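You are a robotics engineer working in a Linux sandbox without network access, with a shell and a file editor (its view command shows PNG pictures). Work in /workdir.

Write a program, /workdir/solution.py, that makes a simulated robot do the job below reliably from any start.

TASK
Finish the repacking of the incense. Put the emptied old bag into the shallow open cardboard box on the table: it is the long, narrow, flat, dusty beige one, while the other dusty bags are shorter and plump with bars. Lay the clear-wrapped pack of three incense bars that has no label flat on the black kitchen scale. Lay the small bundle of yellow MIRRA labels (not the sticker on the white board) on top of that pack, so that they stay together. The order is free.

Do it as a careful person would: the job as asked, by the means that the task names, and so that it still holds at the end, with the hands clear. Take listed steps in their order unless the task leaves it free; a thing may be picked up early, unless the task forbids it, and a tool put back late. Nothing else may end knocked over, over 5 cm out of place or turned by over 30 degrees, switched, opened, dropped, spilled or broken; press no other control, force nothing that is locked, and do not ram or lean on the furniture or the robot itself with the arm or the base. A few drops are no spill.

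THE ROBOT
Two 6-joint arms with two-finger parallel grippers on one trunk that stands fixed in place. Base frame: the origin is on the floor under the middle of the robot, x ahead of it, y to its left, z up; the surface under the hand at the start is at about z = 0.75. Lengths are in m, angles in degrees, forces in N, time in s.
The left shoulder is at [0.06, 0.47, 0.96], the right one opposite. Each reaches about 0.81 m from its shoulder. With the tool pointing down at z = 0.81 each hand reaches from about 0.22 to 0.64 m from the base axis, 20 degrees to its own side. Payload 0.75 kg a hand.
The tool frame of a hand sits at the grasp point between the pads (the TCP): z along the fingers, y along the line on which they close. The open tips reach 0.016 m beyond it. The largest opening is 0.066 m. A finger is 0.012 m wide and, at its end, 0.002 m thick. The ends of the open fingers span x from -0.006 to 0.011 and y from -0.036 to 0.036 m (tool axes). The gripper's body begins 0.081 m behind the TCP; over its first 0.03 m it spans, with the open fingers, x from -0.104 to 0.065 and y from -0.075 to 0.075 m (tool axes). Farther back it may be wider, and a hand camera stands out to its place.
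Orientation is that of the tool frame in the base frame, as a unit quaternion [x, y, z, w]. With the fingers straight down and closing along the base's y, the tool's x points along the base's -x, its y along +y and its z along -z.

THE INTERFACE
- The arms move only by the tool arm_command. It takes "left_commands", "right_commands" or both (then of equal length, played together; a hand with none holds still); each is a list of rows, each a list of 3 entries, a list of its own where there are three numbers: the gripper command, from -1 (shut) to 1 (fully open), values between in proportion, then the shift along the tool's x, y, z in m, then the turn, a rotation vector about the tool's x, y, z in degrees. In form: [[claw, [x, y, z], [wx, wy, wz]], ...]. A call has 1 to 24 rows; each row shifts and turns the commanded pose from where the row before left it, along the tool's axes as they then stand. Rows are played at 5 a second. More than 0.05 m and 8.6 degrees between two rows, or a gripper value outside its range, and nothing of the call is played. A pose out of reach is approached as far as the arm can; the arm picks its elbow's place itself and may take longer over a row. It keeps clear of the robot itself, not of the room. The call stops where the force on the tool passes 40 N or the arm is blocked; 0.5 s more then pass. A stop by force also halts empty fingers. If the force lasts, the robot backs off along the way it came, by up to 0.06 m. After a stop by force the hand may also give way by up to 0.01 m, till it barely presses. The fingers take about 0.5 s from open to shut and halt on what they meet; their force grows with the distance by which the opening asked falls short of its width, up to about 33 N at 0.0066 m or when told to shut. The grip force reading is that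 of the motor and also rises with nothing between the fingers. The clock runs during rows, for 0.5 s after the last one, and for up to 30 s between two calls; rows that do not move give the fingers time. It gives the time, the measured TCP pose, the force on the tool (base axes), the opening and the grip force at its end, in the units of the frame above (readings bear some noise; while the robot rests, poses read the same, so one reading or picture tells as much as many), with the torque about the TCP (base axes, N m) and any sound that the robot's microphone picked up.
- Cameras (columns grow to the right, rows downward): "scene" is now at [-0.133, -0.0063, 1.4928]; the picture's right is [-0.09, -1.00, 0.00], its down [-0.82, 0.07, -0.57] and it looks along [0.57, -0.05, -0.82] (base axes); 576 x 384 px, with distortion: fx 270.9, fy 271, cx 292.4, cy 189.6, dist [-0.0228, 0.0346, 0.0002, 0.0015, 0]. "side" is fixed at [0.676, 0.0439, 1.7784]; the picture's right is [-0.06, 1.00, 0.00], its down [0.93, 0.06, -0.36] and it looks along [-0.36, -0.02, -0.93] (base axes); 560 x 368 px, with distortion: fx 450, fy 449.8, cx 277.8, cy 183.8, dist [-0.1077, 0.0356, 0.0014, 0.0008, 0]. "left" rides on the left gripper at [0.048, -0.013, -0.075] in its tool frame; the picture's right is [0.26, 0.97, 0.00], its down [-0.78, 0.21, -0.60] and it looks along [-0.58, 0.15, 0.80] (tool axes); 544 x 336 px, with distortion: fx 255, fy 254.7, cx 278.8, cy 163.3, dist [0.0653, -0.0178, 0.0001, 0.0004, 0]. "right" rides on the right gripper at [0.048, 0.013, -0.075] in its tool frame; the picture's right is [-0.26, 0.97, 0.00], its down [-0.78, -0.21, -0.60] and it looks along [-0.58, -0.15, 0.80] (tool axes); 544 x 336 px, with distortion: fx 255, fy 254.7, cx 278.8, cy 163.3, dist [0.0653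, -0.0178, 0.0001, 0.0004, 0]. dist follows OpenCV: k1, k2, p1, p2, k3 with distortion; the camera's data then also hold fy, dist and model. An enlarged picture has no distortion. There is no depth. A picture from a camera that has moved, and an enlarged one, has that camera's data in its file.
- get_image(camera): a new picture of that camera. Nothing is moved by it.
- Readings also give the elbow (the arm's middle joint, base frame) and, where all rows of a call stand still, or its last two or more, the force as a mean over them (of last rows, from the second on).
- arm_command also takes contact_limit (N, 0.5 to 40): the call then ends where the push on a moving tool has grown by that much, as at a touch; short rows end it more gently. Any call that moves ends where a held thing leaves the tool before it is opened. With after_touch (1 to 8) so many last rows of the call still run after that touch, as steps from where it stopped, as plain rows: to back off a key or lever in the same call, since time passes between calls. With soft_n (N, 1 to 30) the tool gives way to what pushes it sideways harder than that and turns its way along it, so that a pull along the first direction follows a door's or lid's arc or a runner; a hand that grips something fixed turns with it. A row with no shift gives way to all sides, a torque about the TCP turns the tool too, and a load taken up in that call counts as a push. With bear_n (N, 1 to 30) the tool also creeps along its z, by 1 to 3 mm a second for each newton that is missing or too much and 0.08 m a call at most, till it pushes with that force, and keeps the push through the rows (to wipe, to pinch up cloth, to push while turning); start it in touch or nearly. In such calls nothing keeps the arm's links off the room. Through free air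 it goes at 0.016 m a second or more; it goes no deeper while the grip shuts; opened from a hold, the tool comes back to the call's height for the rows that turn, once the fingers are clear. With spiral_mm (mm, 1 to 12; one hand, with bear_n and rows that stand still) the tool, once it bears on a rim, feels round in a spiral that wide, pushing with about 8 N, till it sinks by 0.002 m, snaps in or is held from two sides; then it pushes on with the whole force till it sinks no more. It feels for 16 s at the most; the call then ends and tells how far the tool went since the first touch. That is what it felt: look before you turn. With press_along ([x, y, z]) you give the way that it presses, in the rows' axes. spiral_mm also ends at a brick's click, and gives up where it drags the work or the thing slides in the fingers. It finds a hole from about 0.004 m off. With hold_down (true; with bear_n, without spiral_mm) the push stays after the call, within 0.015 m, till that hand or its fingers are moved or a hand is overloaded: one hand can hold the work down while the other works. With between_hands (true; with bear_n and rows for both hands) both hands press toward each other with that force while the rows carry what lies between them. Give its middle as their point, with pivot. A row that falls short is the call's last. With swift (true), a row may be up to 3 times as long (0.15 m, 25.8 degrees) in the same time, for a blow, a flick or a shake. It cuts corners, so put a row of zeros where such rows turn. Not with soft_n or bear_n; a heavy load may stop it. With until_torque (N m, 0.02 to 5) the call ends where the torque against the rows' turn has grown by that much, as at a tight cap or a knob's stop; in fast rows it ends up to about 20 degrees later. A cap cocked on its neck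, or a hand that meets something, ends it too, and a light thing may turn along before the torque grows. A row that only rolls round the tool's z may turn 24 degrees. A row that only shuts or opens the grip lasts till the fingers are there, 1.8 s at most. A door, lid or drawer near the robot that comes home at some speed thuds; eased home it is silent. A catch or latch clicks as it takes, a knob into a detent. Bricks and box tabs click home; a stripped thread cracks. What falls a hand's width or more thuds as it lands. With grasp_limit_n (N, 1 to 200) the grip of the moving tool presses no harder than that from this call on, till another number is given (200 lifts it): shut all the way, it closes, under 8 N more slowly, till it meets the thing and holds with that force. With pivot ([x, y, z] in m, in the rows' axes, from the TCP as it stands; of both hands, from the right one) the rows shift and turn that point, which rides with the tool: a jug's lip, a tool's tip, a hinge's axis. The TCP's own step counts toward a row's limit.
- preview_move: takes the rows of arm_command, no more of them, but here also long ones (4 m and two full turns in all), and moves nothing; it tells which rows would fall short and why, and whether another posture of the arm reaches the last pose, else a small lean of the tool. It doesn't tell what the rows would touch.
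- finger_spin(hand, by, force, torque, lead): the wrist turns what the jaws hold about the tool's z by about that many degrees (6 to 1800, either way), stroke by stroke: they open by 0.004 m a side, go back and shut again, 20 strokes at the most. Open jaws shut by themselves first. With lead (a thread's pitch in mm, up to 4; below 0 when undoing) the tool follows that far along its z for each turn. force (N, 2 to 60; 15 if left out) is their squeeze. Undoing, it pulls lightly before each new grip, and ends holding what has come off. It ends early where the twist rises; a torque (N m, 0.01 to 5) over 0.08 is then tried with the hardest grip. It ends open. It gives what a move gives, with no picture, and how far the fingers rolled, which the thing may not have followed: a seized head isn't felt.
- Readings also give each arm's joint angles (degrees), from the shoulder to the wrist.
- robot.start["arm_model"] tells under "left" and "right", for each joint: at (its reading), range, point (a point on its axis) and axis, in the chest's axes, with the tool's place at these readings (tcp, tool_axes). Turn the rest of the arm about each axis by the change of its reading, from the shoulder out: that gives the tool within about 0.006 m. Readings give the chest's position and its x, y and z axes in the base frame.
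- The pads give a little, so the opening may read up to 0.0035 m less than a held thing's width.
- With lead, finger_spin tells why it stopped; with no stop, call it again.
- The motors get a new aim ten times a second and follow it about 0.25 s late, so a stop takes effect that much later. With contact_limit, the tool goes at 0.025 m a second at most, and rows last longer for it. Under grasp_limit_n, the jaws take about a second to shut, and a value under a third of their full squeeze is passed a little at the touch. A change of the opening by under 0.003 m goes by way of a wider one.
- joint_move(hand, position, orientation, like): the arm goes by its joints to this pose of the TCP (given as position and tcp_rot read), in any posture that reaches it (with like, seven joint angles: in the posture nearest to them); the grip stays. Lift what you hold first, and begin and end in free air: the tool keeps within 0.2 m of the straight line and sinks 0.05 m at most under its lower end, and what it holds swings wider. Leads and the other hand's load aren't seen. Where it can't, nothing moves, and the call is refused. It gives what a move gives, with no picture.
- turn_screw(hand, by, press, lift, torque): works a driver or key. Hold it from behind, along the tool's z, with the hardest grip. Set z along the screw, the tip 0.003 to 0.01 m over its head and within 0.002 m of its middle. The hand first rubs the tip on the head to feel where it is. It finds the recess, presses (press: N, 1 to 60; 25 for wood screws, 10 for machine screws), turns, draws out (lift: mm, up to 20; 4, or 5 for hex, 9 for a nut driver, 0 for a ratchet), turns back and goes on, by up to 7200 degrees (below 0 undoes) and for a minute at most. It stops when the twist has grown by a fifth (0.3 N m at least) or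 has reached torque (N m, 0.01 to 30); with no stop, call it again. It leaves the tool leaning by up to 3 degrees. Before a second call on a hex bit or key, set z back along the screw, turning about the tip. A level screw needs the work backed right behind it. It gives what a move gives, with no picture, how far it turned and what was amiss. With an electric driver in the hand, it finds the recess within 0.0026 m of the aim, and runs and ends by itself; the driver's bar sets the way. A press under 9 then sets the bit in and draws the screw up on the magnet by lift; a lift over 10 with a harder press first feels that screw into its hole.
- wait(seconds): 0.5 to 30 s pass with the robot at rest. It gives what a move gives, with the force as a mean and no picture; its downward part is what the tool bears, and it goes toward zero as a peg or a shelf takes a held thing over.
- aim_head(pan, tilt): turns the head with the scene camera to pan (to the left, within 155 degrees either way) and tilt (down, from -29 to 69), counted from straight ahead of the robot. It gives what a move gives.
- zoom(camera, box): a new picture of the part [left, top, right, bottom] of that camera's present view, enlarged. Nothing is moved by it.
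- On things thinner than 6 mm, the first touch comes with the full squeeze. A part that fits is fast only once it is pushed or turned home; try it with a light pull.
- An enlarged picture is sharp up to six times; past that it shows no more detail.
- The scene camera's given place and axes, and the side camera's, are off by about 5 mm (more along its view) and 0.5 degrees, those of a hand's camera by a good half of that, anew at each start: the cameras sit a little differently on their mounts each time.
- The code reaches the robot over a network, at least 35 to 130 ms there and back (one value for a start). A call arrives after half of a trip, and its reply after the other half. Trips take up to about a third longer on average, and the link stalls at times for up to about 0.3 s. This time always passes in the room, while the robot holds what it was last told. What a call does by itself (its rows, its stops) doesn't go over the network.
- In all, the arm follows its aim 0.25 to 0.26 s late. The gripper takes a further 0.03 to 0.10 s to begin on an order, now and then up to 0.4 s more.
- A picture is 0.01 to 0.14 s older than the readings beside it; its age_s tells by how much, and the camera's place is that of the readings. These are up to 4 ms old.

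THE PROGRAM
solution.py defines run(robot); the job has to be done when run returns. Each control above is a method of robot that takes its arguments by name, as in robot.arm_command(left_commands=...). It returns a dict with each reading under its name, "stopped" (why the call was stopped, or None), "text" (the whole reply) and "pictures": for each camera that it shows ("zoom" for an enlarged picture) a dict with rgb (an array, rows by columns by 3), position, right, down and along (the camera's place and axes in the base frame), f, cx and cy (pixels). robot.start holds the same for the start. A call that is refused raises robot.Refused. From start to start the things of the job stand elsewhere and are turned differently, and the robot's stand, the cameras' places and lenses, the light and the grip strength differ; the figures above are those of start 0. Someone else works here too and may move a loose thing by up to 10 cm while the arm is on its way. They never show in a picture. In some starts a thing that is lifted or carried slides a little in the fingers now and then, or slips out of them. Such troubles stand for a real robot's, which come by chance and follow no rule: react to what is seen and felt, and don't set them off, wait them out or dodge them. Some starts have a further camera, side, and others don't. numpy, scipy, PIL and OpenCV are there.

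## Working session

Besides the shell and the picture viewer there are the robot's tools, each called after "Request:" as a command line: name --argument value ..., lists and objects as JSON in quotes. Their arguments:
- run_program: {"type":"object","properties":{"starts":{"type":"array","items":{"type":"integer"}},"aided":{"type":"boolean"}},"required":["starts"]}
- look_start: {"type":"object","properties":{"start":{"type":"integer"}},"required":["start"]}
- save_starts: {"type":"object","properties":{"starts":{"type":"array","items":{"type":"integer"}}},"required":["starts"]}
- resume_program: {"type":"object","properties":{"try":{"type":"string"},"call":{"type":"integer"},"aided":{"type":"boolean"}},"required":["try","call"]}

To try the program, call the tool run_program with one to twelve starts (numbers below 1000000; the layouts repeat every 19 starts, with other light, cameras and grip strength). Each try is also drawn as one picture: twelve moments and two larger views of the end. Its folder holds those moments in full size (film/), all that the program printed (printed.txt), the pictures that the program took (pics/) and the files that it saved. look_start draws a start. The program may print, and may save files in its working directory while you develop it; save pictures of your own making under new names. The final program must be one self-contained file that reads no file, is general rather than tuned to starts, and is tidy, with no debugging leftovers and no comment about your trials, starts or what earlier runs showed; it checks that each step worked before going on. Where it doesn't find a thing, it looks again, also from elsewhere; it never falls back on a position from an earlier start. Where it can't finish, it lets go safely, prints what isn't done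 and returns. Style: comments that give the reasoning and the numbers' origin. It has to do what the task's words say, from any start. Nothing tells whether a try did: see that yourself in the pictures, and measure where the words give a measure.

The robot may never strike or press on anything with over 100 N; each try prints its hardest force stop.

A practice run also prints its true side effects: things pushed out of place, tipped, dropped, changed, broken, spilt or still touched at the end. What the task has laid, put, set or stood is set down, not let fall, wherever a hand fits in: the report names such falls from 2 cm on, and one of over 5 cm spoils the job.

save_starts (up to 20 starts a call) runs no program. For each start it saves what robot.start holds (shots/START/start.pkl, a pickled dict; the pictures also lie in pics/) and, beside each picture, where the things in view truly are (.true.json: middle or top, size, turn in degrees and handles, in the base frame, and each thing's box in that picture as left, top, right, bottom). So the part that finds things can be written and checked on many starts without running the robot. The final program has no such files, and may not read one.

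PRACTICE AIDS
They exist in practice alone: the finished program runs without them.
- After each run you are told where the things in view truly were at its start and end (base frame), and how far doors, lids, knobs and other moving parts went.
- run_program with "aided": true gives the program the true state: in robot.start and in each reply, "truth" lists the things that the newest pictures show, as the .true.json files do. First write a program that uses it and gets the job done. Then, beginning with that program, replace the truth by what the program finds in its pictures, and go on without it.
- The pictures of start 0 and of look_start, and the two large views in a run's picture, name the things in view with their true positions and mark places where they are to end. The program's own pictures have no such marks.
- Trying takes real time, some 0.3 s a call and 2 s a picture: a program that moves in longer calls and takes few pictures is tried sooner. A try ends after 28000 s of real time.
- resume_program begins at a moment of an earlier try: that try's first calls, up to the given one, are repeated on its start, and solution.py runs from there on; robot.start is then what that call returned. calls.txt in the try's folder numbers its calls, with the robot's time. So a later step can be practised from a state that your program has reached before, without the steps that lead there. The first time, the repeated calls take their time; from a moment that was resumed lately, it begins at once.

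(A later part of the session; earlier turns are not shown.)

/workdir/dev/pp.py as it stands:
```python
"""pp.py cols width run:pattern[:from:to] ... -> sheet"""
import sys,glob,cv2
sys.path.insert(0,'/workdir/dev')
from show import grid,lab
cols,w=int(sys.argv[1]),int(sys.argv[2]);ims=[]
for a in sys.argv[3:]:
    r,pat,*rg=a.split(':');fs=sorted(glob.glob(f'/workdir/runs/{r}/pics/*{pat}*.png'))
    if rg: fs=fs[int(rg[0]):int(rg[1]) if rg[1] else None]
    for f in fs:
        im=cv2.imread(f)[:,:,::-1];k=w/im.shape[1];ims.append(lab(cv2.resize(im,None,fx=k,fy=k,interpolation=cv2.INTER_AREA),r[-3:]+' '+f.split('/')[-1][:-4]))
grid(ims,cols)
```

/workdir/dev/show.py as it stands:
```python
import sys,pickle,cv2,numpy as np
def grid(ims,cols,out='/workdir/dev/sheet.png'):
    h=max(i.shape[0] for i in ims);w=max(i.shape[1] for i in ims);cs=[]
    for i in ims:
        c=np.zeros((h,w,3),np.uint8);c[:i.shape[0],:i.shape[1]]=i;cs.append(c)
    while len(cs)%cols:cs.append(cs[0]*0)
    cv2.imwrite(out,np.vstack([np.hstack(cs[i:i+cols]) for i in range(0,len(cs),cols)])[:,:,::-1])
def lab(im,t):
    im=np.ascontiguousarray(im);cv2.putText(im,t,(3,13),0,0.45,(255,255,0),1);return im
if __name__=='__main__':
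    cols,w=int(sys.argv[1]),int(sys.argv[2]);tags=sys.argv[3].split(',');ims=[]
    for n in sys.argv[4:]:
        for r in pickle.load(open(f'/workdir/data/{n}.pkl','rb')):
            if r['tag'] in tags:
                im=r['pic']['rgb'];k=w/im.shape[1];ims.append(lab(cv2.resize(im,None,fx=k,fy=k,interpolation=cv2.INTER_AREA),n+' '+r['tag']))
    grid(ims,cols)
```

Request:
run_program --starts '[120,121,122,123,124,125,126,127,128]' --aided true

```text
start 120: the program ran to its end; ended at 36 s after 28 calls; force stops 0; side effects: none; picture: runs/025_start120/film.png
truly, at the start (base frame, m): empty dusty bag middle [0.504, 0.066, 0.756]; order box top [0.418, 0.226, 0.756], turned -89.0 degrees; unlabelled incense pack middle [0.384, -0.078, 0.756], turned 66.0 degrees; kitchen scale pan top [0.468, -0.3, 0.768], turned -90.0 degrees; bundle of mirra labels middle [0.561, -0.073, 0.755], turned -55.0 degrees; open order box middle [0.418, 0.226, 0.787], turned -89.0 degrees; label slip middle [0.479, 0.065, 0.751], its own corners [[0.455, 0.074, 0.751], [0.456, 0.053, 0.751], [0.504, 0.057, 0.751], [0.502, 0.077, 0.751]], 100% lying open; kitchen scale tare button middle [0.364, -0.355, 0.769], slid to -0.0 (shut 0.0, open 0.002); kitchen scale middle [0.45, -0.3, 0.759], turned -90.0 degrees; sealed bundle of cellophane bags middle [0.404, 0.421, 0.752], its own corners [[0.294, 0.518, 0.753], [0.262, 0.456, 0.753], [0.514, 0.324, 0.752], [0.547, 0.387, 0.753]], 100% lying open; new cellophane bag middle [0.399, 0.427, 0.755]; packing tape roll middle [0.387, -0.471, 0.774], turned -90.0 degrees; pino incense bar middle [0.69, 0.055, 0.756], turned -82.0 degrees; pino incense bar middle [0.695, 0.039, 0.756], turned -82.0 degrees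; dusty pino bag middle [0.705, 0.049, 0.757]
truly, at the end (base frame, m): empty dusty bag middle [0.382, 0.279, 0.794]; order box top [0.417, 0.226, 0.756], turned -89.0 degrees; unlabelled incense pack middle [0.384, -0.078, 0.756], turned 66.0 degrees; kitchen scale pan top [0.468, -0.3, 0.768], turned -90.0 degrees; bundle of mirra labels middle [0.561, -0.073, 0.755], turned -55.0 degrees; packing tape roll middle [0.387, -0.471, 0.774], turned -90.0 degrees; kitchen scale tare button middle [0.364, -0.355, 0.769], slid to -0.0 (shut 0.0, open 0.002); new cellophane bag middle [0.399, 0.427, 0.755]; sealed bundle of cellophane bags middle [0.404, 0.421, 0.752], its own corners [[0.294, 0.518, 0.753], [0.262, 0.456, 0.753], [0.514, 0.324, 0.752], [0.547, 0.387, 0.753]], 100% lying open; label slip middle [0.349, 0.303, 0.773], its own corners [[0.335, 0.321, 0.786], [0.324, 0.304, 0.78], [0.364, 0.285, 0.761], [0.374, 0.302, 0.766]], 100% lying open; crumpled empty bag middle [0.398, 0.552, 0.762]; crumpled empty bag middle [0.459, 0.482, 0.757]; kitchen scale middle [0.45, -0.3, 0.759], turned -90.0 degrees; open order box middle [0.417, 0.226, 0.787], turned -89.0 degrees; mobile phone middle [0.525, -0.565, 0.754], turned -82.0 degrees; dusty pino bag middle [0.531, 0.207, 0.826]
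truly, parts that move: kitchen scale tare button slides from 0 (shut) to 2 (open) mm: -0 at the start, -0 to -0 on the way, -0 at the end
All three steps are done.

start 121: the program ran to its end; ended at 31 s after 28 calls; force stops 0; side effects: none; picture: runs/025_start121/film.png
truly, at the start (base frame, m): empty dusty bag middle [0.504, 0.066, 0.756]; order box top [0.418, 0.226, 0.756], turned -89.0 degrees; unlabelled incense pack middle [0.403, -0.077, 0.756], turned -54.0 degrees; kitchen scale pan top [0.468, -0.3, 0.768], turned -90.0 degrees; bundle of mirra labels middle [0.545, -0.071, 0.755], turned 111.0 degrees; kitchen scale middle [0.45, -0.3, 0.759], turned -90.0 degrees; open order box middle [0.418, 0.226, 0.787], turned -89.0 degrees; kitchen scale tare button middle [0.364, -0.355, 0.769], slid to -0.0 (shut 0.0, open 0.002); label slip middle [0.479, 0.065, 0.751], its own corners [[0.455, 0.074, 0.751], [0.456, 0.053, 0.751], [0.504, 0.057, 0.751], [0.502, 0.077, 0.751]], 100% lying open; packing tape roll middle [0.387, -0.471, 0.774], turned -90.0 degrees; sealed bundle of cellophane bags middle [0.404, 0.421, 0.752], its own corners [[0.294, 0.518, 0.753], [0.262, 0.456, 0.753], [0.514, 0.324, 0.752], [0.547, 0.387, 0.753]], 100% lying open; new cellophane bag middle [0.399, 0.427, 0.755]; wide copal incense bar middle [0.743, -0.224, 0.756], turned -83.0 degrees; pino incense bar middle [0.73, -0.378, 0.756], turned -87.0 degrees; copal incense bar middle [0.765, -0.259, 0.756], turned -85.0 degrees; dusty copal bag middle [0.771, -0.221, 0.756]
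truly, at the end (base frame, m): empty dusty bag middle [0.363, 0.278, 0.787]; order box top [0.417, 0.228, 0.757], turned -88.0 degrees; unlabelled incense pack middle [0.403, -0.077, 0.756], turned -54.0 degrees; kitchen scale pan top [0.468, -0.3, 0.768], turned -90.0 degrees; bundle of mirra labels middle [0.545, -0.071, 0.755], turned 111.0 degrees; packing tape roll middle [0.387, -0.471, 0.774], turned -90.0 degrees; label slip middle [0.309, 0.318, 0.783], its own corners [[0.321, 0.318, 0.76], [0.302, 0.311, 0.759], [0.296, 0.317, 0.806], [0.316, 0.324, 0.808]], 26% lying open; kitchen scale tare button middle [0.364, -0.355, 0.769], slid to -0.0 (shut 0.0, open 0.002); new cellophane bag middle [0.399, 0.427, 0.755]; sealed bundle of cellophane bags middle [0.404, 0.421, 0.752], its own corners [[0.294, 0.518, 0.753], [0.262, 0.456, 0.753], [0.514, 0.325, 0.752], [0.547, 0.387, 0.753]], 100% lying open; crumpled empty bag middle [0.398, 0.552, 0.762]; crumpled empty bag middle [0.459, 0.482, 0.757]; kitchen scale middle [0.45, -0.3, 0.759], turned -90.0 degrees; open order box middle [0.417, 0.227, 0.788], turned -88.0 degrees; mobile phone middle [0.525, -0.565, 0.754], turned -82.0 degrees; new cellophane bag middle [0.438, -0.675, 0.75]
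truly, parts that move: kitchen scale tare button slides from 0 (shut) to 2 (open) mm: -0 at the start, -0 to -0 on the way, -0 at the end
All three steps are done.

start 122: the program ran to its end; ended at 47 s after 39 calls; force stops 0; side effects: none; picture: runs/025_start122/film.png
truly, at the start (base frame, m): empty dusty bag middle [0.504, 0.116, 0.756]; order box top [0.418, 0.276, 0.756], turned -89.0 degrees; unlabelled incense pack middle [0.417, -0.047, 0.756], turned 97.0 degrees; kitchen scale pan top [0.468, -0.25, 0.768], turned -90.0 degrees; bundle of mirra labels middle [0.46, 0.035, 0.755], turned -143.0 degrees; kitchen scale tare button middle [0.364, -0.305, 0.769], slid to -0.0 (shut 0.0, open 0.002); kitchen scale middle [0.45, -0.25, 0.759], turned -90.0 degrees; tape strip middle [0.25, 0.136, 0.75], turned -96.0 degrees; open order box middle [0.418, 0.276, 0.787], turned -89.0 degrees; packing tape roll middle [0.387, -0.421, 0.774], turned -90.0 degrees; label slip middle [0.479, 0.115, 0.751], its own corners [[0.455, 0.124, 0.751], [0.456, 0.103, 0.751], [0.504, 0.107, 0.751], [0.502, 0.127, 0.751]], 100% lying open
truly, at the end (base frame, m): empty dusty bag middle [0.373, 0.328, 0.796]; order box top [0.417, 0.278, 0.757], turned -88.0 degrees; unlabelled incense pack middle [0.417, -0.047, 0.756], turned 97.0 degrees; kitchen scale pan top [0.468, -0.25, 0.768], turned -90.0 degrees; bundle of mirra labels middle [0.46, 0.035, 0.755], turned -143.0 degrees; packing tape roll middle [0.387, -0.421, 0.774], turned -90.0 degrees; label slip middle [0.303, 0.329, 0.78], its own corners [[0.291, 0.339, 0.759], [0.293, 0.318, 0.759], [0.314, 0.319, 0.802], [0.313, 0.34, 0.802]], 60% lying open; new cellophane bag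 middle [0.399, 0.477, 0.755]; sealed bundle of cellophane bags middle [0.404, 0.471, 0.752], its own corners [[0.294, 0.568, 0.753], [0.262, 0.506, 0.753], [0.514, 0.375, 0.752], [0.547, 0.437, 0.753]], 100% lying open; kitchen scale tare button middle [0.364, -0.305, 0.769], slid to -0.0 (shut 0.0, open 0.002); crumpled empty bag middle [0.398, 0.602, 0.762]; crumpled empty bag middle [0.459, 0.532, 0.757]; open order box middle [0.417, 0.277, 0.788], turned -88.0 degrees; new cellophane bag middle [0.438, -0.625, 0.75]; mobile phone middle [0.525, -0.515, 0.754], turned -82.0 degrees; kitchen scale middle [0.45, -0.25, 0.759], turned -90.0 degrees
truly, parts that move: kitchen scale tare button slides from 0 (shut) to 2 (open) mm: -0 at the start, -0 to -0 on the way, -0 at the end
All three steps are done.

start 123: the program ran to its end; ended at 50 s after 44 calls; force stops 8, the hardest at 49 N; side effects: none; picture: runs/025_start123/film.png
truly, at the start (base frame, m): empty dusty bag middle [0.504, 0.066, 0.756]; order box top [0.418, 0.226, 0.756], turned -89.0 degrees; unlabelled incense pack middle [0.375, -0.096, 0.756], turned -2.0 degrees; kitchen scale pan top [0.468, -0.3, 0.768], turned -90.0 degrees; bundle of mirra labels middle [0.622, -0.085, 0.755], turned -9.0 degrees; kitchen scale tare button middle [0.364, -0.355, 0.769], slid to -0.0 (shut 0.0, open 0.002); open order box middle [0.418, 0.226, 0.787], turned -89.0 degrees; label slip middle [0.479, 0.065, 0.751], its own corners [[0.455, 0.074, 0.751], [0.456, 0.053, 0.751], [0.504, 0.057, 0.751], [0.502, 0.077, 0.751]], 100% lying open; kitchen scale middle [0.45, -0.3, 0.759], turned -90.0 degrees; packing tape roll middle [0.387, -0.471, 0.774], turned -90.0 degrees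; pino incense bar middle [0.69, 0.055, 0.756], turned -82.0 degrees; sealed bundle of cellophane bags middle [0.404, 0.421, 0.752], its own corners [[0.294, 0.518, 0.753], [0.262, 0.456, 0.753], [0.514, 0.324, 0.752], [0.547, 0.387, 0.753]], 100% lying open; new cellophane bag middle [0.399, 0.427, 0.755]; pino incense bar middle [0.695, 0.039, 0.756], turned -82.0 degrees
truly, at the end (base frame, m): empty dusty bag middle [0.503, 0.066, 0.758]; order box top [0.411, 0.24, 0.757], turned -85.0 degrees; unlabelled incense pack middle [0.375, -0.096, 0.756], turned -2.0 degrees; kitchen scale pan top [0.468, -0.3, 0.768], turned -90.0 degrees; bundle of mirra labels middle [0.622, -0.085, 0.755], turned -9.0 degrees; packing tape roll middle [0.387, -0.471, 0.774], turned -90.0 degrees; kitchen scale tare button middle [0.364, -0.355, 0.769], slid to -0.0 (shut 0.0, open 0.002); new cellophane bag middle [0.395, 0.433, 0.755]; sealed bundle of cellophane bags middle [0.404, 0.421, 0.752], its own corners [[0.294, 0.518, 0.753], [0.262, 0.456, 0.753], [0.514, 0.325, 0.752], [0.547, 0.387, 0.753]], 100% lying open; crumpled empty bag middle [0.398, 0.552, 0.762]; crumpled empty bag middle [0.455, 0.483, 0.757]; kitchen scale middle [0.45, -0.3, 0.759], turned -90.0 degrees; open order box middle [0.411, 0.24, 0.788], turned -85.0 degrees; mobile phone middle [0.525, -0.565, 0.754], turned -82.0 degrees; new cellophane bag middle [0.438, -0.675, 0.75]; dark brown glass tumbler middle [0.66, 0.375, 0.825], turned -90.0 degrees
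truly, parts that move: kitchen scale tare button slides from 0 (shut) to 2 (open) mm: -0 at the start, -0 to -0 on the way, -0 at the end
Trouble in putting the empty bag into the box: stopped in row 4 (left hand): the force on the tool passed its limit at 40 N (the readings are from after the stop); the commanded pose is now the measured one
Trouble in drawing the arms back: stopped in row 2 (left hand): the force on the tool passed its limit at 40 N (the readings are from after the stop); the commanded pose is now the measured one
Trouble in drawing the arms back: stopped in row 3 (left hand): the force on the tool passed its limit at 40 N (the readings are from after the stop); the commanded pose is now the measured one
Trouble in drawing the arms back: stopped in row 3 (left hand): the force on the tool passed its limit at 40 N (the readings are from after the stop); the commanded pose is now the measured one
Trouble in putting the empty bag into the box: stopped in row 2 (left hand): the force on the tool passed its limit at 40 N (the readings are from after the stop); the commanded pose is now the measured one
Trouble in drawing the arms back: stopped in row 4 (left hand): the force on the tool passed its limit at 40 N (the readings are from after the stop); the commanded pose is now the measured one
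Trouble in drawing the arms back: stopped in row 4 (left hand): the force on the tool passed its limit at 40 N (the readings are from after the stop); the commanded pose is now the measured one
Not done: putting the empty bag into the box.

start 124: the program ran to its end; ended at 31 s after 28 calls; force stops 0; side effects: none; picture: runs/025_start124/film.png
truly, at the start (base frame, m): empty dusty bag middle [0.504, 0.067, 0.756]; order box top [0.418, 0.226, 0.756], turned -89.0 degrees; unlabelled incense pack middle [0.394, -0.082, 0.756], turned -29.0 degrees; kitchen scale pan top [0.468, -0.3, 0.768], turned -90.0 degrees; bundle of mirra labels middle [0.544, -0.059, 0.755], turned -165.0 degrees; tape strip middle [0.25, 0.086, 0.75], turned -96.0 degrees; open order box middle [0.418, 0.226, 0.787], turned -89.0 degrees; kitchen scale tare button middle [0.364, -0.355, 0.769], slid to -0.0 (shut 0.0, open 0.002); kitchen scale middle [0.45, -0.3, 0.759], turned -90.0 degrees; label slip middle [0.479, 0.065, 0.751], its own corners [[0.455, 0.074, 0.751], [0.456, 0.053, 0.751], [0.504, 0.057, 0.751], [0.502, 0.078, 0.751]], 100% lying open; packing tape roll middle [0.387, -0.471, 0.774], turned -90.0 degrees
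truly, at the end (base frame, m): empty dusty bag middle [0.375, 0.276, 0.78]; order box top [0.417, 0.227, 0.756], turned -89.0 degrees; unlabelled incense pack middle [0.394, -0.082, 0.756], turned -29.0 degrees; kitchen scale pan top [0.468, -0.3, 0.768], turned -90.0 degrees; bundle of mirra labels middle [0.544, -0.059, 0.755], turned -165.0 degrees; packing tape roll middle [0.387, -0.471, 0.774], turned -90.0 degrees; kitchen scale tare button middle [0.364, -0.355, 0.769], slid to -0.0 (shut 0.0, open 0.002); new cellophane bag middle [0.399, 0.427, 0.755]; sealed bundle of cellophane bags middle [0.404, 0.421, 0.752], its own corners [[0.294, 0.518, 0.753], [0.261, 0.456, 0.753], [0.514, 0.325, 0.752], [0.547, 0.387, 0.753]], 100% lying open; crumpled empty bag middle [0.398, 0.553, 0.762]; label slip middle [0.327, 0.299, 0.766], its own corners [[0.308, 0.315, 0.775], [0.303, 0.294, 0.774], [0.347, 0.284, 0.758], [0.352, 0.304, 0.759]], 100% lying open; crumpled empty bag middle [0.459, 0.482, 0.756]; kitchen scale middle [0.45, -0.3, 0.759], turned -90.0 degrees; open order box middle [0.417, 0.227, 0.787], turned -89.0 degrees; mobile phone middle [0.525, -0.565, 0.754], turned -82.0 degrees; new cellophane bag middle [0.438, -0.675, 0.75]
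truly, parts that move: kitchen scale tare button slides from 0 (shut) to 2 (open) mm: -0 at the start, -0 to -0 on the way, -0 at the end
All three steps are done.

start 125: the program ran to its end; ended at 31 s after 29 calls; force stops 0; side effects: none; picture: runs/025_start125/film.png
truly, at the start (base frame, m): empty dusty bag middle [0.504, 0.066, 0.756]; order box top [0.418, 0.226, 0.756], turned -89.0 degrees; unlabelled incense pack middle [0.404, -0.146, 0.756], turned 92.0 degrees; kitchen scale pan top [0.468, -0.3, 0.768], turned -90.0 degrees; bundle of mirra labels middle [0.457, -0.076, 0.755], turned 95.0 degrees; kitchen scale tare button middle [0.364, -0.355, 0.769], slid to -0.0 (shut 0.0, open 0.002); kitchen scale middle [0.45, -0.3, 0.759], turned -90.0 degrees; open order box middle [0.418, 0.226, 0.787], turned -89.0 degrees; label slip middle [0.479, 0.065, 0.751], its own corners [[0.455, 0.074, 0.751], [0.456, 0.053, 0.751], [0.504, 0.057, 0.751], [0.502, 0.077, 0.751]], 100% lying open; packing tape roll middle [0.387, -0.471, 0.774], turned -90.0 degrees
truly, at the end (base frame, m): empty dusty bag middle [0.476, 0.307, 0.815]; order box top [0.415, 0.231, 0.756], turned -87.0 degrees; unlabelled incense pack middle [0.404, -0.146, 0.756], turned 92.0 degrees; kitchen scale pan top [0.468, -0.3, 0.768], turned -90.0 degrees; bundle of mirra labels middle [0.457, -0.076, 0.755], turned 95.0 degrees; packing tape roll middle [0.387, -0.471, 0.774], turned -90.0 degrees; kitchen scale tare button middle [0.364, -0.355, 0.769], slid to -0.0 (shut 0.0, open 0.002); new cellophane bag middle [0.399, 0.428, 0.755]; sealed bundle of cellophane bags middle [0.404, 0.421, 0.752], its own corners [[0.294, 0.518, 0.753],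 [0.262, 0.456, 0.753], [0.514, 0.325, 0.752], [0.547, 0.387, 0.753]], 100% lying open; crumpled empty bag middle [0.398, 0.552, 0.762]; label slip middle [0.382, 0.283, 0.778], its own corners [[0.356, 0.279, 0.776], [0.368, 0.269, 0.762], [0.406, 0.291, 0.778], [0.396, 0.299, 0.792]], 79% lying open; crumpled empty bag middle [0.459, 0.482, 0.757]; kitchen scale middle [0.45, -0.3, 0.759], turned -90.0 degrees; open order box middle [0.415, 0.231, 0.787], turned -87.0 degrees; mobile phone middle [0.525, -0.565, 0.754], turned -82.0 degrees; new cellophane bag middle [0.438, -0.675, 0.75]
truly, parts that move: kitchen scale tare button slides from 0 (shut) to 2 (open) mm: -0 at the start, -0 to -0 on the way, -0 at the end
All three steps are done.

start 126: the program ran to its end; ended at 29 s after 28 calls; force stops 0; side effects: none; picture: runs/025_start126/film.png
truly, at the start (base frame, m): empty dusty bag middle [0.554, 0.217, 0.756]; order box top [0.468, 0.376, 0.756], turned -89.0 degrees; unlabelled incense pack middle [0.379, 0.015, 0.756], turned 69.0 degrees; kitchen scale pan top [0.518, -0.15, 0.768], turned -90.0 degrees; bundle of mirra labels middle [0.617, 0.122, 0.755], turned -101.0 degrees; kitchen scale tare button middle [0.414, -0.205, 0.769], slid to -0.0 (shut 0.0, open 0.002); kitchen scale middle [0.5, -0.15, 0.759], turned -90.0 degrees; packing tape roll middle [0.437, -0.321, 0.774], turned -90.0 degrees; open order box middle [0.468, 0.376, 0.787], turned -89.0 degrees; label slip middle [0.529, 0.215, 0.751], its own corners [[0.505, 0.224, 0.751], [0.506, 0.203, 0.751], [0.554, 0.207, 0.751], [0.552, 0.228, 0.751]], 100% lying open
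truly, at the end (base frame, m): empty dusty bag middle [0.428, 0.433, 0.786]; order box top [0.466, 0.38, 0.756], turned -88.0 degrees; unlabelled incense pack middle [0.379, 0.015, 0.756], turned 69.0 degrees; kitchen scale pan top [0.518, -0.15, 0.768], turned -90.0 degrees; bundle of mirra labels middle [0.617, 0.122, 0.755], turned -101.0 degrees; label slip middle [0.353, 0.463, 0.783], its own corners [[0.349, 0.476, 0.76], [0.345, 0.456, 0.759], [0.356, 0.449, 0.805], [0.361, 0.47, 0.807]], 37% lying open; open order box middle [0.466, 0.379, 0.787], turned -88.0 degrees; packing tape roll middle [0.437, -0.321, 0.774], turned -90.0 degrees; new cellophane bag middle [0.449, 0.577, 0.755]; sealed bundle of cellophane bags middle [0.454, 0.571, 0.752], its own corners [[0.344, 0.668, 0.753], [0.311, 0.606, 0.753], [0.564, 0.475, 0.752], [0.596, 0.537, 0.753]], 100% lying open; new cellophane bag middle [0.488, -0.525, 0.75]; pino incense bar middle [0.537, 0.337, 0.797], turned 24.0 degrees; dusty pino bag middle [0.549, 0.334, 0.801]; tape strip middle [0.3, 0.236, 0.75], turned -96.0 degrees; pino incense bar middle [0.552, 0.343, 0.796], turned 26.0 degrees; new cellophane bag middle [0.488, -0.605, 0.75]
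truly, parts that move: kitchen scale tare button slides from 0 (shut) to 2 (open) mm: -0 at the start, -0 to -0 on the way, -0 at the end
All three steps are done.

start 127: the program ran to its end; ended at 35 s after 28 calls; force stops 0; side effects: none; picture: runs/025_start127/film.png
truly, at the start (base frame, m): empty dusty bag middle [0.504, 0.067, 0.756]; order box top [0.418, 0.226, 0.756], turned -89.0 degrees; unlabelled incense pack middle [0.361, -0.134, 0.756], turned -84.0 degrees; kitchen scale pan top [0.468, -0.3, 0.768], turned -90.0 degrees; bundle of mirra labels middle [0.59, -0.117, 0.755], turned -73.0 degrees; open order box middle [0.418, 0.226, 0.787], turned -89.0 degrees; label slip middle [0.479, 0.065, 0.751], its own corners [[0.455, 0.074, 0.751], [0.456, 0.053, 0.751], [0.504, 0.057, 0.751], [0.502, 0.078, 0.751]], 100% lying open; kitchen scale middle [0.45, -0.3, 0.759], turned -90.0 degrees; kitchen scale tare button middle [0.364, -0.355, 0.769], slid to -0.0 (shut 0.0, open 0.002); sealed bundle of cellophane bags middle [0.404, 0.421, 0.752], its own corners [[0.294, 0.518, 0.753], [0.261, 0.456, 0.753], [0.514, 0.325, 0.752], [0.547, 0.387, 0.753]], 100% lying open; new cellophane bag middle [0.399, 0.427, 0.755]; packing tape roll middle [0.387, -0.471, 0.774], turned -90.0 degrees; pino incense bar middle [0.69, 0.055, 0.756], turned -82.0 degrees; pino incense bar middle [0.695, 0.04, 0.756], turned -82.0 degrees; dusty pino bag middle [0.705, 0.049, 0.757]
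truly, at the end (base frame, m): empty dusty bag middle [0.359, 0.278, 0.798]; order box top [0.417, 0.226, 0.756], turned -89.0 degrees; unlabelled incense pack middle [0.361, -0.134, 0.756], turned -84.0 degrees; kitchen scale pan top [0.468, -0.3, 0.768], turned -90.0 degrees; bundle of mirra labels middle [0.59, -0.117, 0.755], turned -73.0 degrees; packing tape roll middle [0.387, -0.471, 0.774], turned -90.0 degrees; label slip middle [0.336, 0.289, 0.791], its own corners [[0.326, 0.311, 0.802], [0.312, 0.295, 0.801], [0.347, 0.268, 0.78], [0.36, 0.284, 0.782]], 100% lying open; kitchen scale tare button middle [0.364, -0.355, 0.769], slid to -0.0 (shut 0.0, open 0.002); new cellophane bag middle [0.399, 0.427, 0.755]; sealed bundle of cellophane bags middle [0.404, 0.421, 0.752], its own corners [[0.294, 0.518, 0.753], [0.261, 0.456, 0.753], [0.514, 0.325, 0.752], [0.547, 0.387, 0.753]], 100% lying open; crumpled empty bag middle [0.398, 0.553, 0.762]; crumpled empty bag middle [0.459, 0.482, 0.757]; kitchen scale middle [0.45, -0.3, 0.759], turned -90.0 degrees; open order box middle [0.417, 0.226, 0.787], turned -89.0 degrees; mobile phone middle [0.525, -0.565, 0.754], turned -82.0 degrees; new cellophane bag middle [0.438, -0.675, 0.75]
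truly, parts that move: kitchen scale tare button slides from 0 (shut) to 2 (open) mm: -0 at the start, -0 to -0 on the way, -0 at the end
All three steps are done.

start 128: the program ran to its end; ended at 32 s after 30 calls; force stops 0; side effects: none; picture: runs/025_start128/film.png
truly, at the start (base frame, m): empty dusty bag middle [0.504, 0.066, 0.756]; order box top [0.418, 0.226, 0.756], turned -89.0 degrees; unlabelled incense pack middle [0.45, -0.063, 0.756], turned 171.0 degrees; kitchen scale pan top [0.468, -0.3, 0.768], turned -90.0 degrees; bundle of mirra labels middle [0.584, -0.116, 0.755], turned 140.0 degrees; open order box middle [0.418, 0.226, 0.787], turned -89.0 degrees; label slip middle [0.479, 0.065, 0.751], its own corners [[0.455, 0.074, 0.751], [0.456, 0.053, 0.751], [0.504, 0.057, 0.751], [0.502, 0.077, 0.751]], 100% lying open; sealed bundle of cellophane bags middle [0.404, 0.421, 0.752], its own corners [[0.294, 0.518, 0.753], [0.262, 0.456, 0.753], [0.514, 0.324, 0.752], [0.547, 0.387, 0.753]], 100% lying open; kitchen scale tare button middle [0.364, -0.355, 0.769], slid to -0.0 (shut 0.0, open 0.002); new cellophane bag middle [0.399, 0.427, 0.755]; kitchen scale middle [0.45, -0.3, 0.759], turned -90.0 degrees
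truly, at the end (base frame, m): empty dusty bag middle [0.416, 0.274, 0.812]; order box top [0.416, 0.228, 0.757], turned -88.0 degrees; unlabelled incense pack middle [0.45, -0.063, 0.756], turned 171.0 degrees; kitchen scale pan top [0.468, -0.3, 0.768], turned -90.0 degrees; bundle of mirra labels middle [0.584, -0.116, 0.755], turned 140.0 degrees; packing tape roll middle [0.387, -0.471, 0.774], turned -90.0 degrees; new cellophane bag middle [0.399, 0.427, 0.755]; kitchen scale tare button middle [0.364, -0.355, 0.769], slid to -0.0 (shut 0.0, open 0.002); sealed bundle of cellophane bags middle [0.404, 0.421, 0.752], its own corners [[0.294, 0.518, 0.753], [0.262, 0.456, 0.753], [0.514, 0.325, 0.752], [0.547, 0.387, 0.753]], 100% lying open; crumpled empty bag middle [0.398, 0.552, 0.762]; label slip middle [0.33, 0.302, 0.77], its own corners [[0.313, 0.32, 0.778], [0.322, 0.325, 0.76], [0.348, 0.285, 0.762], [0.339, 0.28, 0.78]], 70% lying open; crumpled empty bag middle [0.459, 0.482, 0.757]; kitchen scale middle [0.45, -0.3, 0.759], turned -90.0 degrees; open order box middle [0.416, 0.228, 0.788], turned -88.0 degrees; mobile phone middle [0.525, -0.565, 0.754], turned -82.0 degrees; new cellophane bag middle [0.438, -0.675, 0.75]
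truly, parts that move: kitchen scale tare button slides from 0 (shut) to 2 (open) mm: -0 at the start, -0 to -0 on the way, -0 at the end
All three steps are done.
```

```bash
cd /workdir; python dev/ends.py 025 3 470 | sed 's/pack.*| mid/mid/' | cut -c1-160; grep -v "see\|stretch\|PRINT" runs/025_start123/log.txt | cut -c1-125 | head -30
```

```text
120 G1 t 29.4 mid (157,156,44) top 101 (56,106,76) (83,73,71) (239,212,101) (260,177,87) pino (9,82,76) str 0.259
121 G2 t 25.2 mid (175,155,37) top 68 (84,103,58) (91,86,31) (218,209,42) (248,186,9) pino None str 0.3
122 G3 t 39.9 mid (165,155,46) top 78 (89,110,50) (92,160,33) (247,182,8) (248,145,20) pino None str 0.253
123 G1 t 42.0 mid (46,-78,8) top 27 (-96,-98,2) (-97,-52,3) (191,-109,5) (196,-67,1) pino None str 0.012
124 G2 t 24.1 mid (164,152,30) top 65 (76,102,53) (92,84,36) (237,206,32) (249,167,30) pino None str 0.284
125 G3 t 25.0 mid (58,175,65) top 100 (-48,142,74) (-16,190,62) (166,140,7) (187,162,37) pino None str 0.217
126 G1 t 23.0 mid (159,158,36) top 66 (83,87,38) (88,133,36) (234,208,10) (249,175,19) pino (41,55,51) str 0.295
127 G2 t 28.7 mid (180,156,48) top 119 (80,99,38) (88,85,22) (259,237,119) (288,205,112) pino (-161,-78,7) str 0.301
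128 G3 t 25.2 mid (121,148,62) top 126 (8,124,95) (29,101,126) (213,209,10) (226,176,33) pino None str 0.236
cwd /workdir/runs/025_start123
variant {'name': 'G1'}
l t=7.3 p=[0.4958 0.0613 0.8754] err=[-4.9 -1.1  7.1] h=6 a=15 F=[-17.2, 17.9, -0.4] gap=0.0657 
   sight empty bag [0.5075 0.0761] 1 0.750 0.36 0.37 0.34
l t=8.6 p=[0.5247 0.0749 0.8098] err=[ 1.3 -1.5 11.5] h=1 a=15 F=[2.0, -1.9, 5.1] gap=0.0539 
   sight empty bag [0.5055 0.0741] 2 0.750 0.35 0.37 0.32
l t=10.1 p=[0.524  0.0751 0.7694] err=[ 1.8 -1.1 10.1] h=1 a=15 F=[0.1, 0.6, 6.1] gap=0.0539 
l t=10.9 p=[0.5242 0.0749 0.7693] err=[ 2.  -1.3 15. ] h=1 a=15 F=[-8.4, 7.4, 12.1] gap=0.0547 
   borne at 1.0
l t=12.5 p=[0.5216 0.0767 0.7686] err=[-0.6  0.5 -1.7] h=1 a=15 F=[-3.3, 4.7, 0.2] gap=0.0018 
l t=13.7 p=[0.5216 0.0767 0.7686] err=[-25.5   1.6 -90.2] h=1 a=20 F=[-2.8, 3.3, 1.0] gap=0.0018 stopped in row 4 (left hand)
l t=14.5 p=[0.5216 0.0767 0.7686] err=[0. 0. 5.] h=1 a=15 F=[-3.3, 6.0, 4.7] gap=0.0018 
l t=15.3 p=[0.5216 0.0767 0.7687] err=[ 0.   0.  10.1] h=1 a=15 F=[-4.2, 6.9, 9.0] gap=0.0018 
l t=16.1 p=[0.5217 0.0766 0.7687] err=[ 0.1 -0.1 15.1] h=1 a=15 F=[-18.2, 24.4, 12.0] gap=0.0018 
   borne at 0.4
l t=19.3 p=[0.5211 0.0773 0.7679] err=[ -0.5   0.6 -46.8] h=1 a=15 F=[-2.8, 6.3, -34.8] gap=0.0162 
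l t=20.2 p=[0.5209 0.0777 0.7688] err=[ 220.9 -372.3 -311.2] h=0 a=0 F=[-0.8, 1.1, -0.5] gap=0.018 stopped in row 2 (left han
r t=20.2 p=[ 0.2973 -0.4515  1.0786] err=[-2.7 -1.5 -1.4] h=0 a=0 F=[-1.5, -1.1, -1.4] gap=0.066 stopped in row 2 (left hand)
l t=21.4 p=[0.5208 0.0778 0.7691] err=[ 220.8 -372.2 -310.9] h=0 a=0 F=[3.9, -2.3, 0.8] gap=0.0265 stopped in row 3 (left han
r t=21.4 p=[ 0.2974 -0.4515  1.0787] err=[-2.6 -1.5 -1.3] h=0 a=0 F=[5.6, -0.9, 5.6] gap=0.066 stopped in row 3 (left hand): 
l t=22.5 p=[0.5228 0.0766 0.784 ] err=[ 222.8 -373.4 -296. ] h=0 a=0 F=[2.4, -0.9, 3.8] gap=0.0295 stopped in row 3 (left han
r t=22.5 p=[ 0.2977 -0.4512  1.0786] err=[-2.3 -1.2 -1.4] h=0 a=0 F=[4.2, 0.9, 4.2] gap=0.066 stopped in row 3 (left hand): t
l t=29.6 p=[0.4967 0.0627 0.8637] err=[-5.2  1.6 -4.9] h=8 a=18 F=[-16.5, 17.1, 1.1] gap=0.0657 
   sight empty bag [0.5009 0.0766] 2 0.750 0.15 0.15 0.15
l t=30.7 p=[0.5261 0.0769 0.7982] err=[-3.  -0.7 -0.4] h=2 a=18 F=[1.9, -1.9, 4.6] gap=0.0532 
   sight empty bag [0.5012 0.0726] 4 0.750 0.15 0.15 0.14
l t=32.2 p=[0.5293 0.0751 0.7692] err=[-3.1 -0.3  9.6] h=2 a=18 F=[-22.2, 18.0, 18.7] gap=0.0543 
l t=33.0 p=[0.5303 0.0744 0.7694] err=[-2.1 -1.  14.8] h=2 a=18 F=[-18.7, 12.9, 25.1] gap=0.0551 
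   borne at 0.8
l t=34.0 p=[0.531  0.075  0.7689] err=[-1.4 -0.4 -1.5] h=2 a=18 F=[-5.5, 5.5, -0.2] gap=0.0435 stopped in row 2 (left hand): 
```

View /workdir/dev/sheet.png

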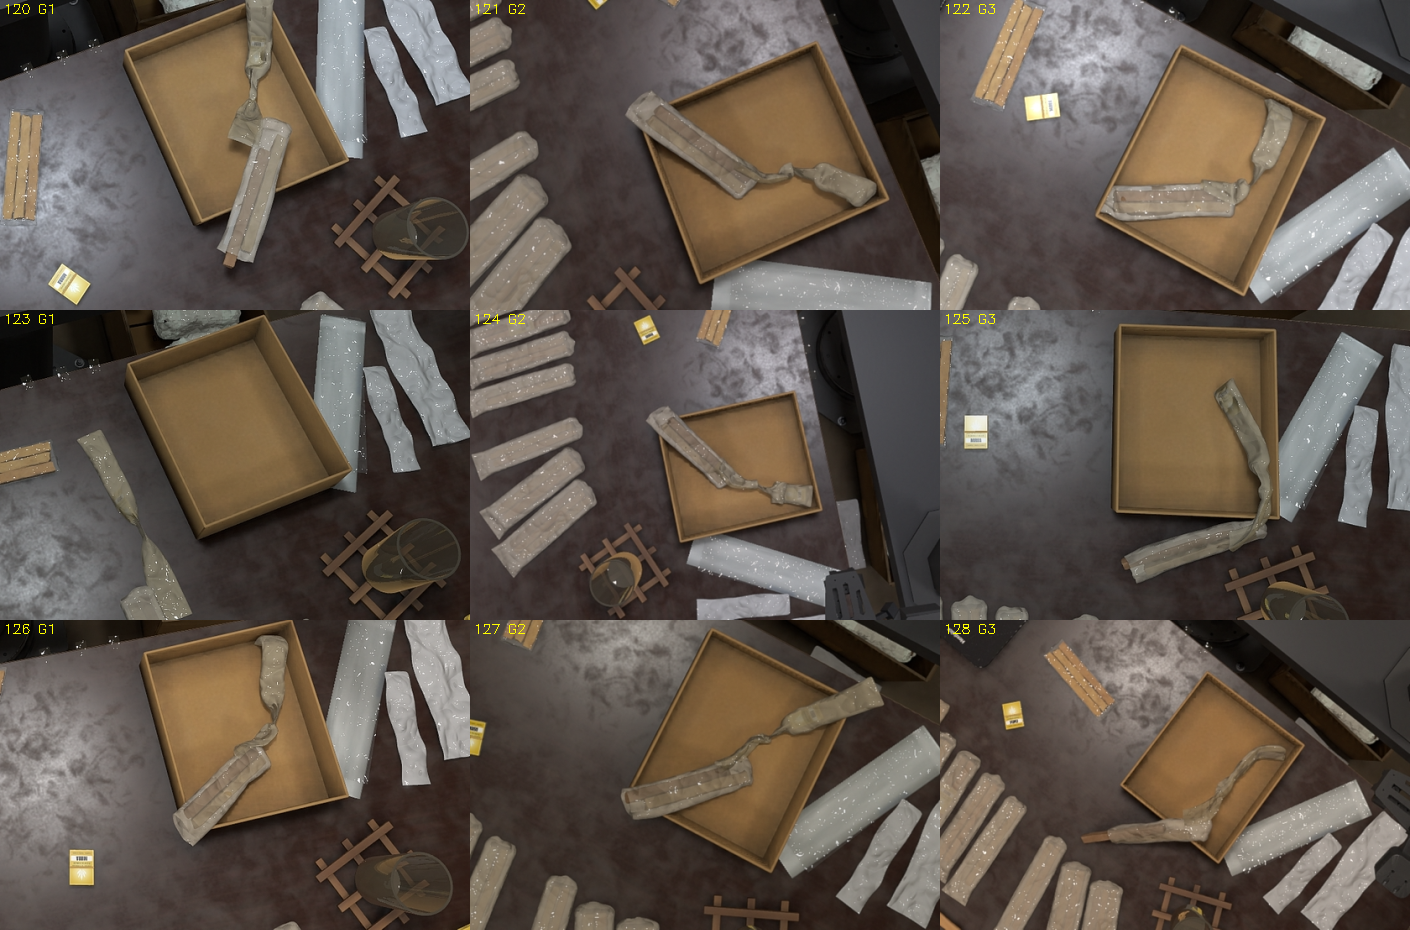

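```bash
cd /workdir; ls runs/025_start125/film; for s in 125 128 127; do grep "^l t" runs/025_start$s/log.txt | cut -c1-110 | tail -10; echo; done; python - <<'E'
import sys,glob,cv2
sys.path.insert(0,'/workdir/dev')
from show import grid,lab
ims=[]
for s in (125,128):
    fs=sorted(glob.glob(f'/workdir/runs/025_start{s}/film/*.png'))
    for f in fs[5:11]:
        im=cv2.imread(f)[:,:,::-1];k=480/im.shape[1];ims.append(lab(cv2.resize(im,None,fx=k,fy=k,interpolation=cv2.INTER_AREA),f"{s} "+f.split('/')[-1][:-4]))
grid(ims,3)
E
```

```text
00_0s.png
01_1s.png
02_1s.png
03_8s.png
04_14s.png
05_19s.png
06_19s.png
07_25s.png
08_31s.png
09_31s.png
10_31s.png
11_31s.png
l t=12.7 p=[0.5217 0.0781 0.7669] err=[-1.2 -2.5 -1.3] h=7 a=13 F=[2.3, -3.2, 0.7] gap=0.0016 
l t=14.1 p=[0.5409 0.0825 0.8331] err=[ -4.7   2.4 -25.7] h=7 a=20 F=[-0.5, 1.0, -8.1] gap=0.0016 
l t=15.5 p=[0.5664 0.1022 0.9188] err=[ -2.6   0.1 -25.3] h=-8 a=24 F=[-0.6, 1.0, -8.3] gap=0.0016 
l t=16.7 p=[0.5676 0.1802 0.9245] err=[  0.4  -1.9 -18.6] h=-28 a=13 F=[24.2, -13.7, 0.2] gap=0.0016 
l t=18.2 p=[0.4781 0.2025 0.9302] err=[  0.9   0.3 -12.9] h=-35 a=13 F=[17.7, -11.4, -0.5] gap=0.0016 
l t=19.4 p=[0.4273 0.2404 0.8902] err=[ 0.  -1.8 -7.9] h=-38 a=13 F=[13.2, -8.4, -2.0] gap=0.0016 
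l t=20.4 p=[0.4138 0.2577 0.8543] err=[ 1.6 -4.4  6.2] h=-28 a=13 F=[2.9, -2.7, 6.2] gap=0.0016 
l t=21.8 p=[0.3923 0.2889 0.8258] err=[ 0.3 -2.7 -2.3] h=-3 a=13 F=[8.7, -4.0, -3.7] gap=0.0016 
l t=22.8 p=[0.3949 0.2873 0.8002] err=[ 2.9 -4.3  7.1] h=-3 a=13 F=[2.6, -1.6, 6.3] gap=0.0016 
l t=25.0 p=[0.3889 0.2923 0.8932] err=[-3.1  0.7 -9.9] h=-3 a=13 F=[-0.8, 0.6, -8.3] gap=0.0296 

l t=12.9 p=[0.5341 0.0734 0.7663] err=[ 0.2 -2.5 -1.9] h=6 a=14 F=[20.8, -21.2, 2.1] gap=0.0015 
l t=14.3 p=[0.5497 0.079  0.8371] err=[ -3.4   2.9 -22. ] h=6 a=24 F=[22.4, -21.6, -3.6] gap=0.0015 
l t=15.8 p=[0.5747 0.1054 0.9186] err=[ -4.3   1.4 -25.6] h=-9 a=26 F=[9.4, -7.4, -5.6] gap=0.0015 
l t=16.9 p=[0.5742 0.1823 0.9233] err=[ -1.1  -1.5 -19.9] h=-29 a=14 F=[11.7, -5.5, -4.0] gap=0.0015 
l t=18.5 p=[0.4848 0.2019 0.9327] err=[ -0.1   0.3 -10.5] h=-36 a=14 F=[18.5, -9.7, 0.3] gap=0.0015 
l t=19.7 p=[0.4344 0.2393 0.8895] err=[ 0.5 -1.  -8.7] h=-39 a=14 F=[14.0, -8.6, -2.1] gap=0.0015 
l t=20.6 p=[0.4185 0.258  0.8538] err=[ 0.2 -1.7  5.6] h=-29 a=14 F=[6.1, -4.1, 1.9] gap=0.0015 
l t=22.0 p=[0.3972 0.2869 0.8254] err=[-0.1 -1.7 -2.8] h=-4 a=14 F=[12.7, -8.1, -3.5] gap=0.0015 
l t=23.0 p=[0.4018 0.2842 0.8012] err=[ 4.5 -4.4  8. ] h=-4 a=14 F=[3.6, -2.1, 5.9] gap=0.0015 
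l t=25.2 p=[0.394  0.2916 0.8897] err=[ -3.3   3.  -13.5] h=-4 a=14 F=[-1.6, 1.0, -9.2] gap=0.0297 

l t=11.5 p=[0.532  0.0586 0.7688] err=[ 0.4 -5.5 14.9] h=10 a=12 F=[-14.7, 12.4, 12.8] gap=0.0534 
l t=17.3 p=[0.5316 0.061  0.7714] err=[-0.  -3.1  1.6] h=10 a=12 F=[-2.5, 2.1, 1.7] gap=0.0021 
l t=18.8 p=[0.5483 0.0667 0.8356] err=[ -1.7   2.  -23.7] h=10 a=29 F=[22.9, -24.6, -3.9] gap=0.0016 
l t=20.2 p=[0.5704 0.0826 0.9167] err=[ -2.6  -0.8 -27.7] h=-5 a=30 F=[3.6, -4.5, -5.8] gap=0.0016 
l t=21.6 p=[0.5717 0.1619 0.9305] err=[ -1.1  -1.5 -12.6] h=-25 a=13 F=[-12.0, 6.2, -7.0] gap=0.0016 
l t=23.0 p=[0.4855 0.1831 0.9304] err=[  2.4  -0.3 -12.5] h=-32 a=12 F=[18.2, -12.4, 0.9] gap=0.0016 
l t=24.4 p=[0.4276 0.2252 0.8896] err=[-0.5 -3.2 -8.3] h=-35 a=12 F=[14.3, -10.8, -2.7] gap=0.0016 
l t=25.5 p=[0.4244 0.2285 0.8364] err=[ 1.3 -4.9  8.5] h=-35 a=12 F=[1.8, -2.3, 6.7] gap=0.0016 
l t=26.9 p=[0.3773 0.2623 0.7921] err=[-0.7 -0.8 -5.8] h=-10 a=12 F=[12.6, -8.6, -7.6] gap=0.0016 
l t=28.7 p=[0.3756 0.2639 0.8979] err=[ -2.4   0.8 -10. ] h=-10 a=12 F=[0.4, 0.6, -10.3] gap=0.0294 
```

View /workdir/dev/sheet.png

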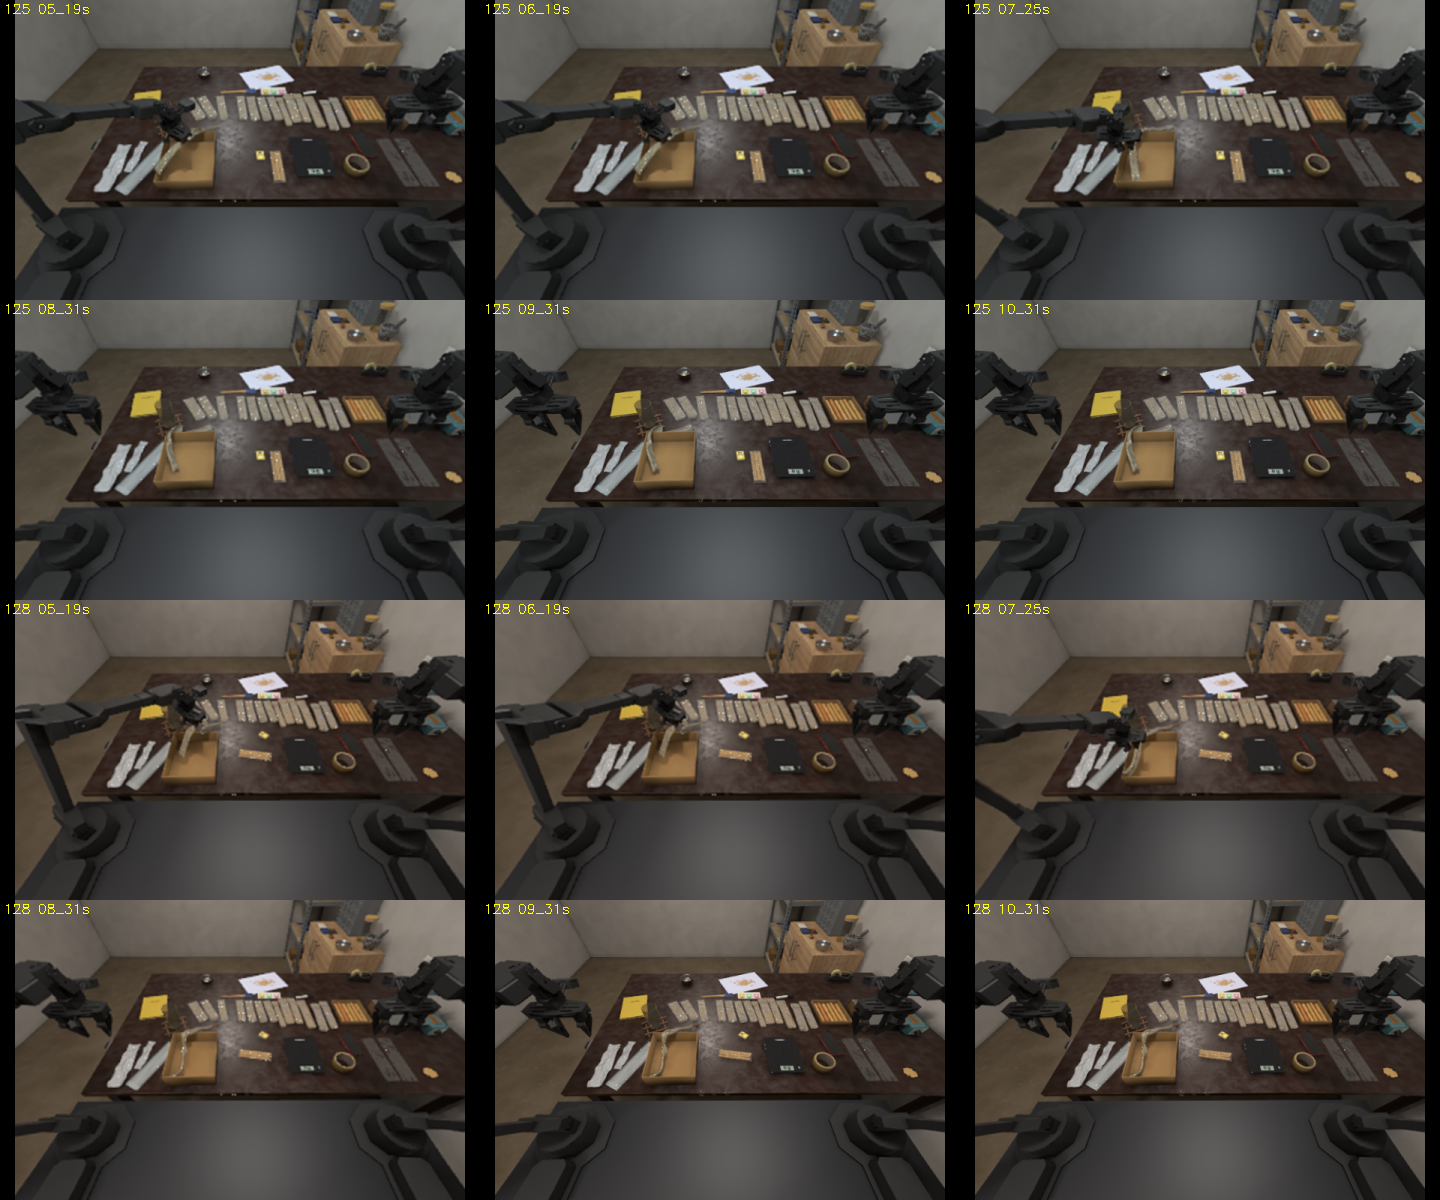

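```bash
cd /workdir; ls runs/025_start123/pics | grep png | tr '\n' ' '; python dev/pp.py 3 460 025_start123:left:1: 025_start124:left:1:; grep "^l t" runs/025_start123/log.txt | cut -c1-125 | tail -9;  grep -h "gf=" runs/008_start36/log.txt | head -3 | cut -c1-150; grep -l grasp_limit dev/*.py
```

```text
000_left.png 000_right.png 000_scene.png 000_side.png 002_scene.png 004_zoom.png 005_zoom.png 006_zoom.png 009_left.png 011_left.png 027_zoom.png 028_zoom.png 029_zoom.png 031_left.png 034_left.png 046_zoom.png 047_zoom.png 048_zoom.png 051_scene.png 052_zoom.png l t=30.7 p=[0.5261 0.0769 0.7982] err=[-3.  -0.7 -0.4] h=2 a=18 F=[1.9, -1.9, 4.6] gap=0.0532 
l t=32.2 p=[0.5293 0.0751 0.7692] err=[-3.1 -0.3  9.6] h=2 a=18 F=[-22.2, 18.0, 18.7] gap=0.0543 
l t=33.0 p=[0.5303 0.0744 0.7694] err=[-2.1 -1.  14.8] h=2 a=18 F=[-18.7, 12.9, 25.1] gap=0.0551 
l t=34.0 p=[0.531  0.075  0.7689] err=[-1.4 -0.4 -1.5] h=2 a=18 F=[-5.5, 5.5, -0.2] gap=0.0435 stopped in row 2 (left hand): 
l t=35.3 p=[0.5305 0.0752 0.769 ] err=[-0.5  0.2  5.1] h=2 a=19 F=[3.5, -4.3, 2.4] gap=0.0311 
l t=36.0 p=[0.5307 0.0751 0.769 ] err=[-0.3  0.1 10.1] h=2 a=19 F=[-9.2, 7.9, 8.2] gap=0.0245 
l t=37.5 p=[0.5309 0.0751 0.7689] err=[-0.1  0.1 15. ] h=2 a=19 F=[-6.8, 11.9, -1.1] gap=0.018 stopped in row 1 (left hand): 
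l t=40.8 p=[0.5305 0.0758 0.7689] err=[ -0.4   0.7 -45. ] h=2 a=19 F=[2.2, -3.1, 0.1] gap=0.0333 stopped in row 4 (left hand)
l t=42.0 p=[0.5303 0.0759 0.7693] err=[ 230.3 -374.1 -310.7] h=0 a=0 F=[-2.1, 1.4, 0.7] gap=0.0364 stopped in row 4 (left han
land       t=3.9 p=[0.3801 0.0553 0.7685] err=[ 3.6929  0.9584 -2.7213] rerr=[-0.1 -0.4 -0.1] F=[2.1 1.9 1.8] gap=0.0582 gf=0.0 stop=
jaw        t=9.5 p=[0.3777 0.0551 0.7684] err=[ 1.2929  0.7584 -2.8213] rerr=[-0.2 -0.2  0.2] F=[12.2 23.5  3. ] gap=0.002 gf=4.0 stop=
go         t=11.4 p=[0.5731 0.0732 0.8611] err=[-0.4882  1.3222  2.4839] rerr=[-0.6  0.6 -0.1] F=[-23.9  20.4  -1.9] gap=0.0533 gf=0.0 stop=
dev/m2.py
dev/m3.py
```

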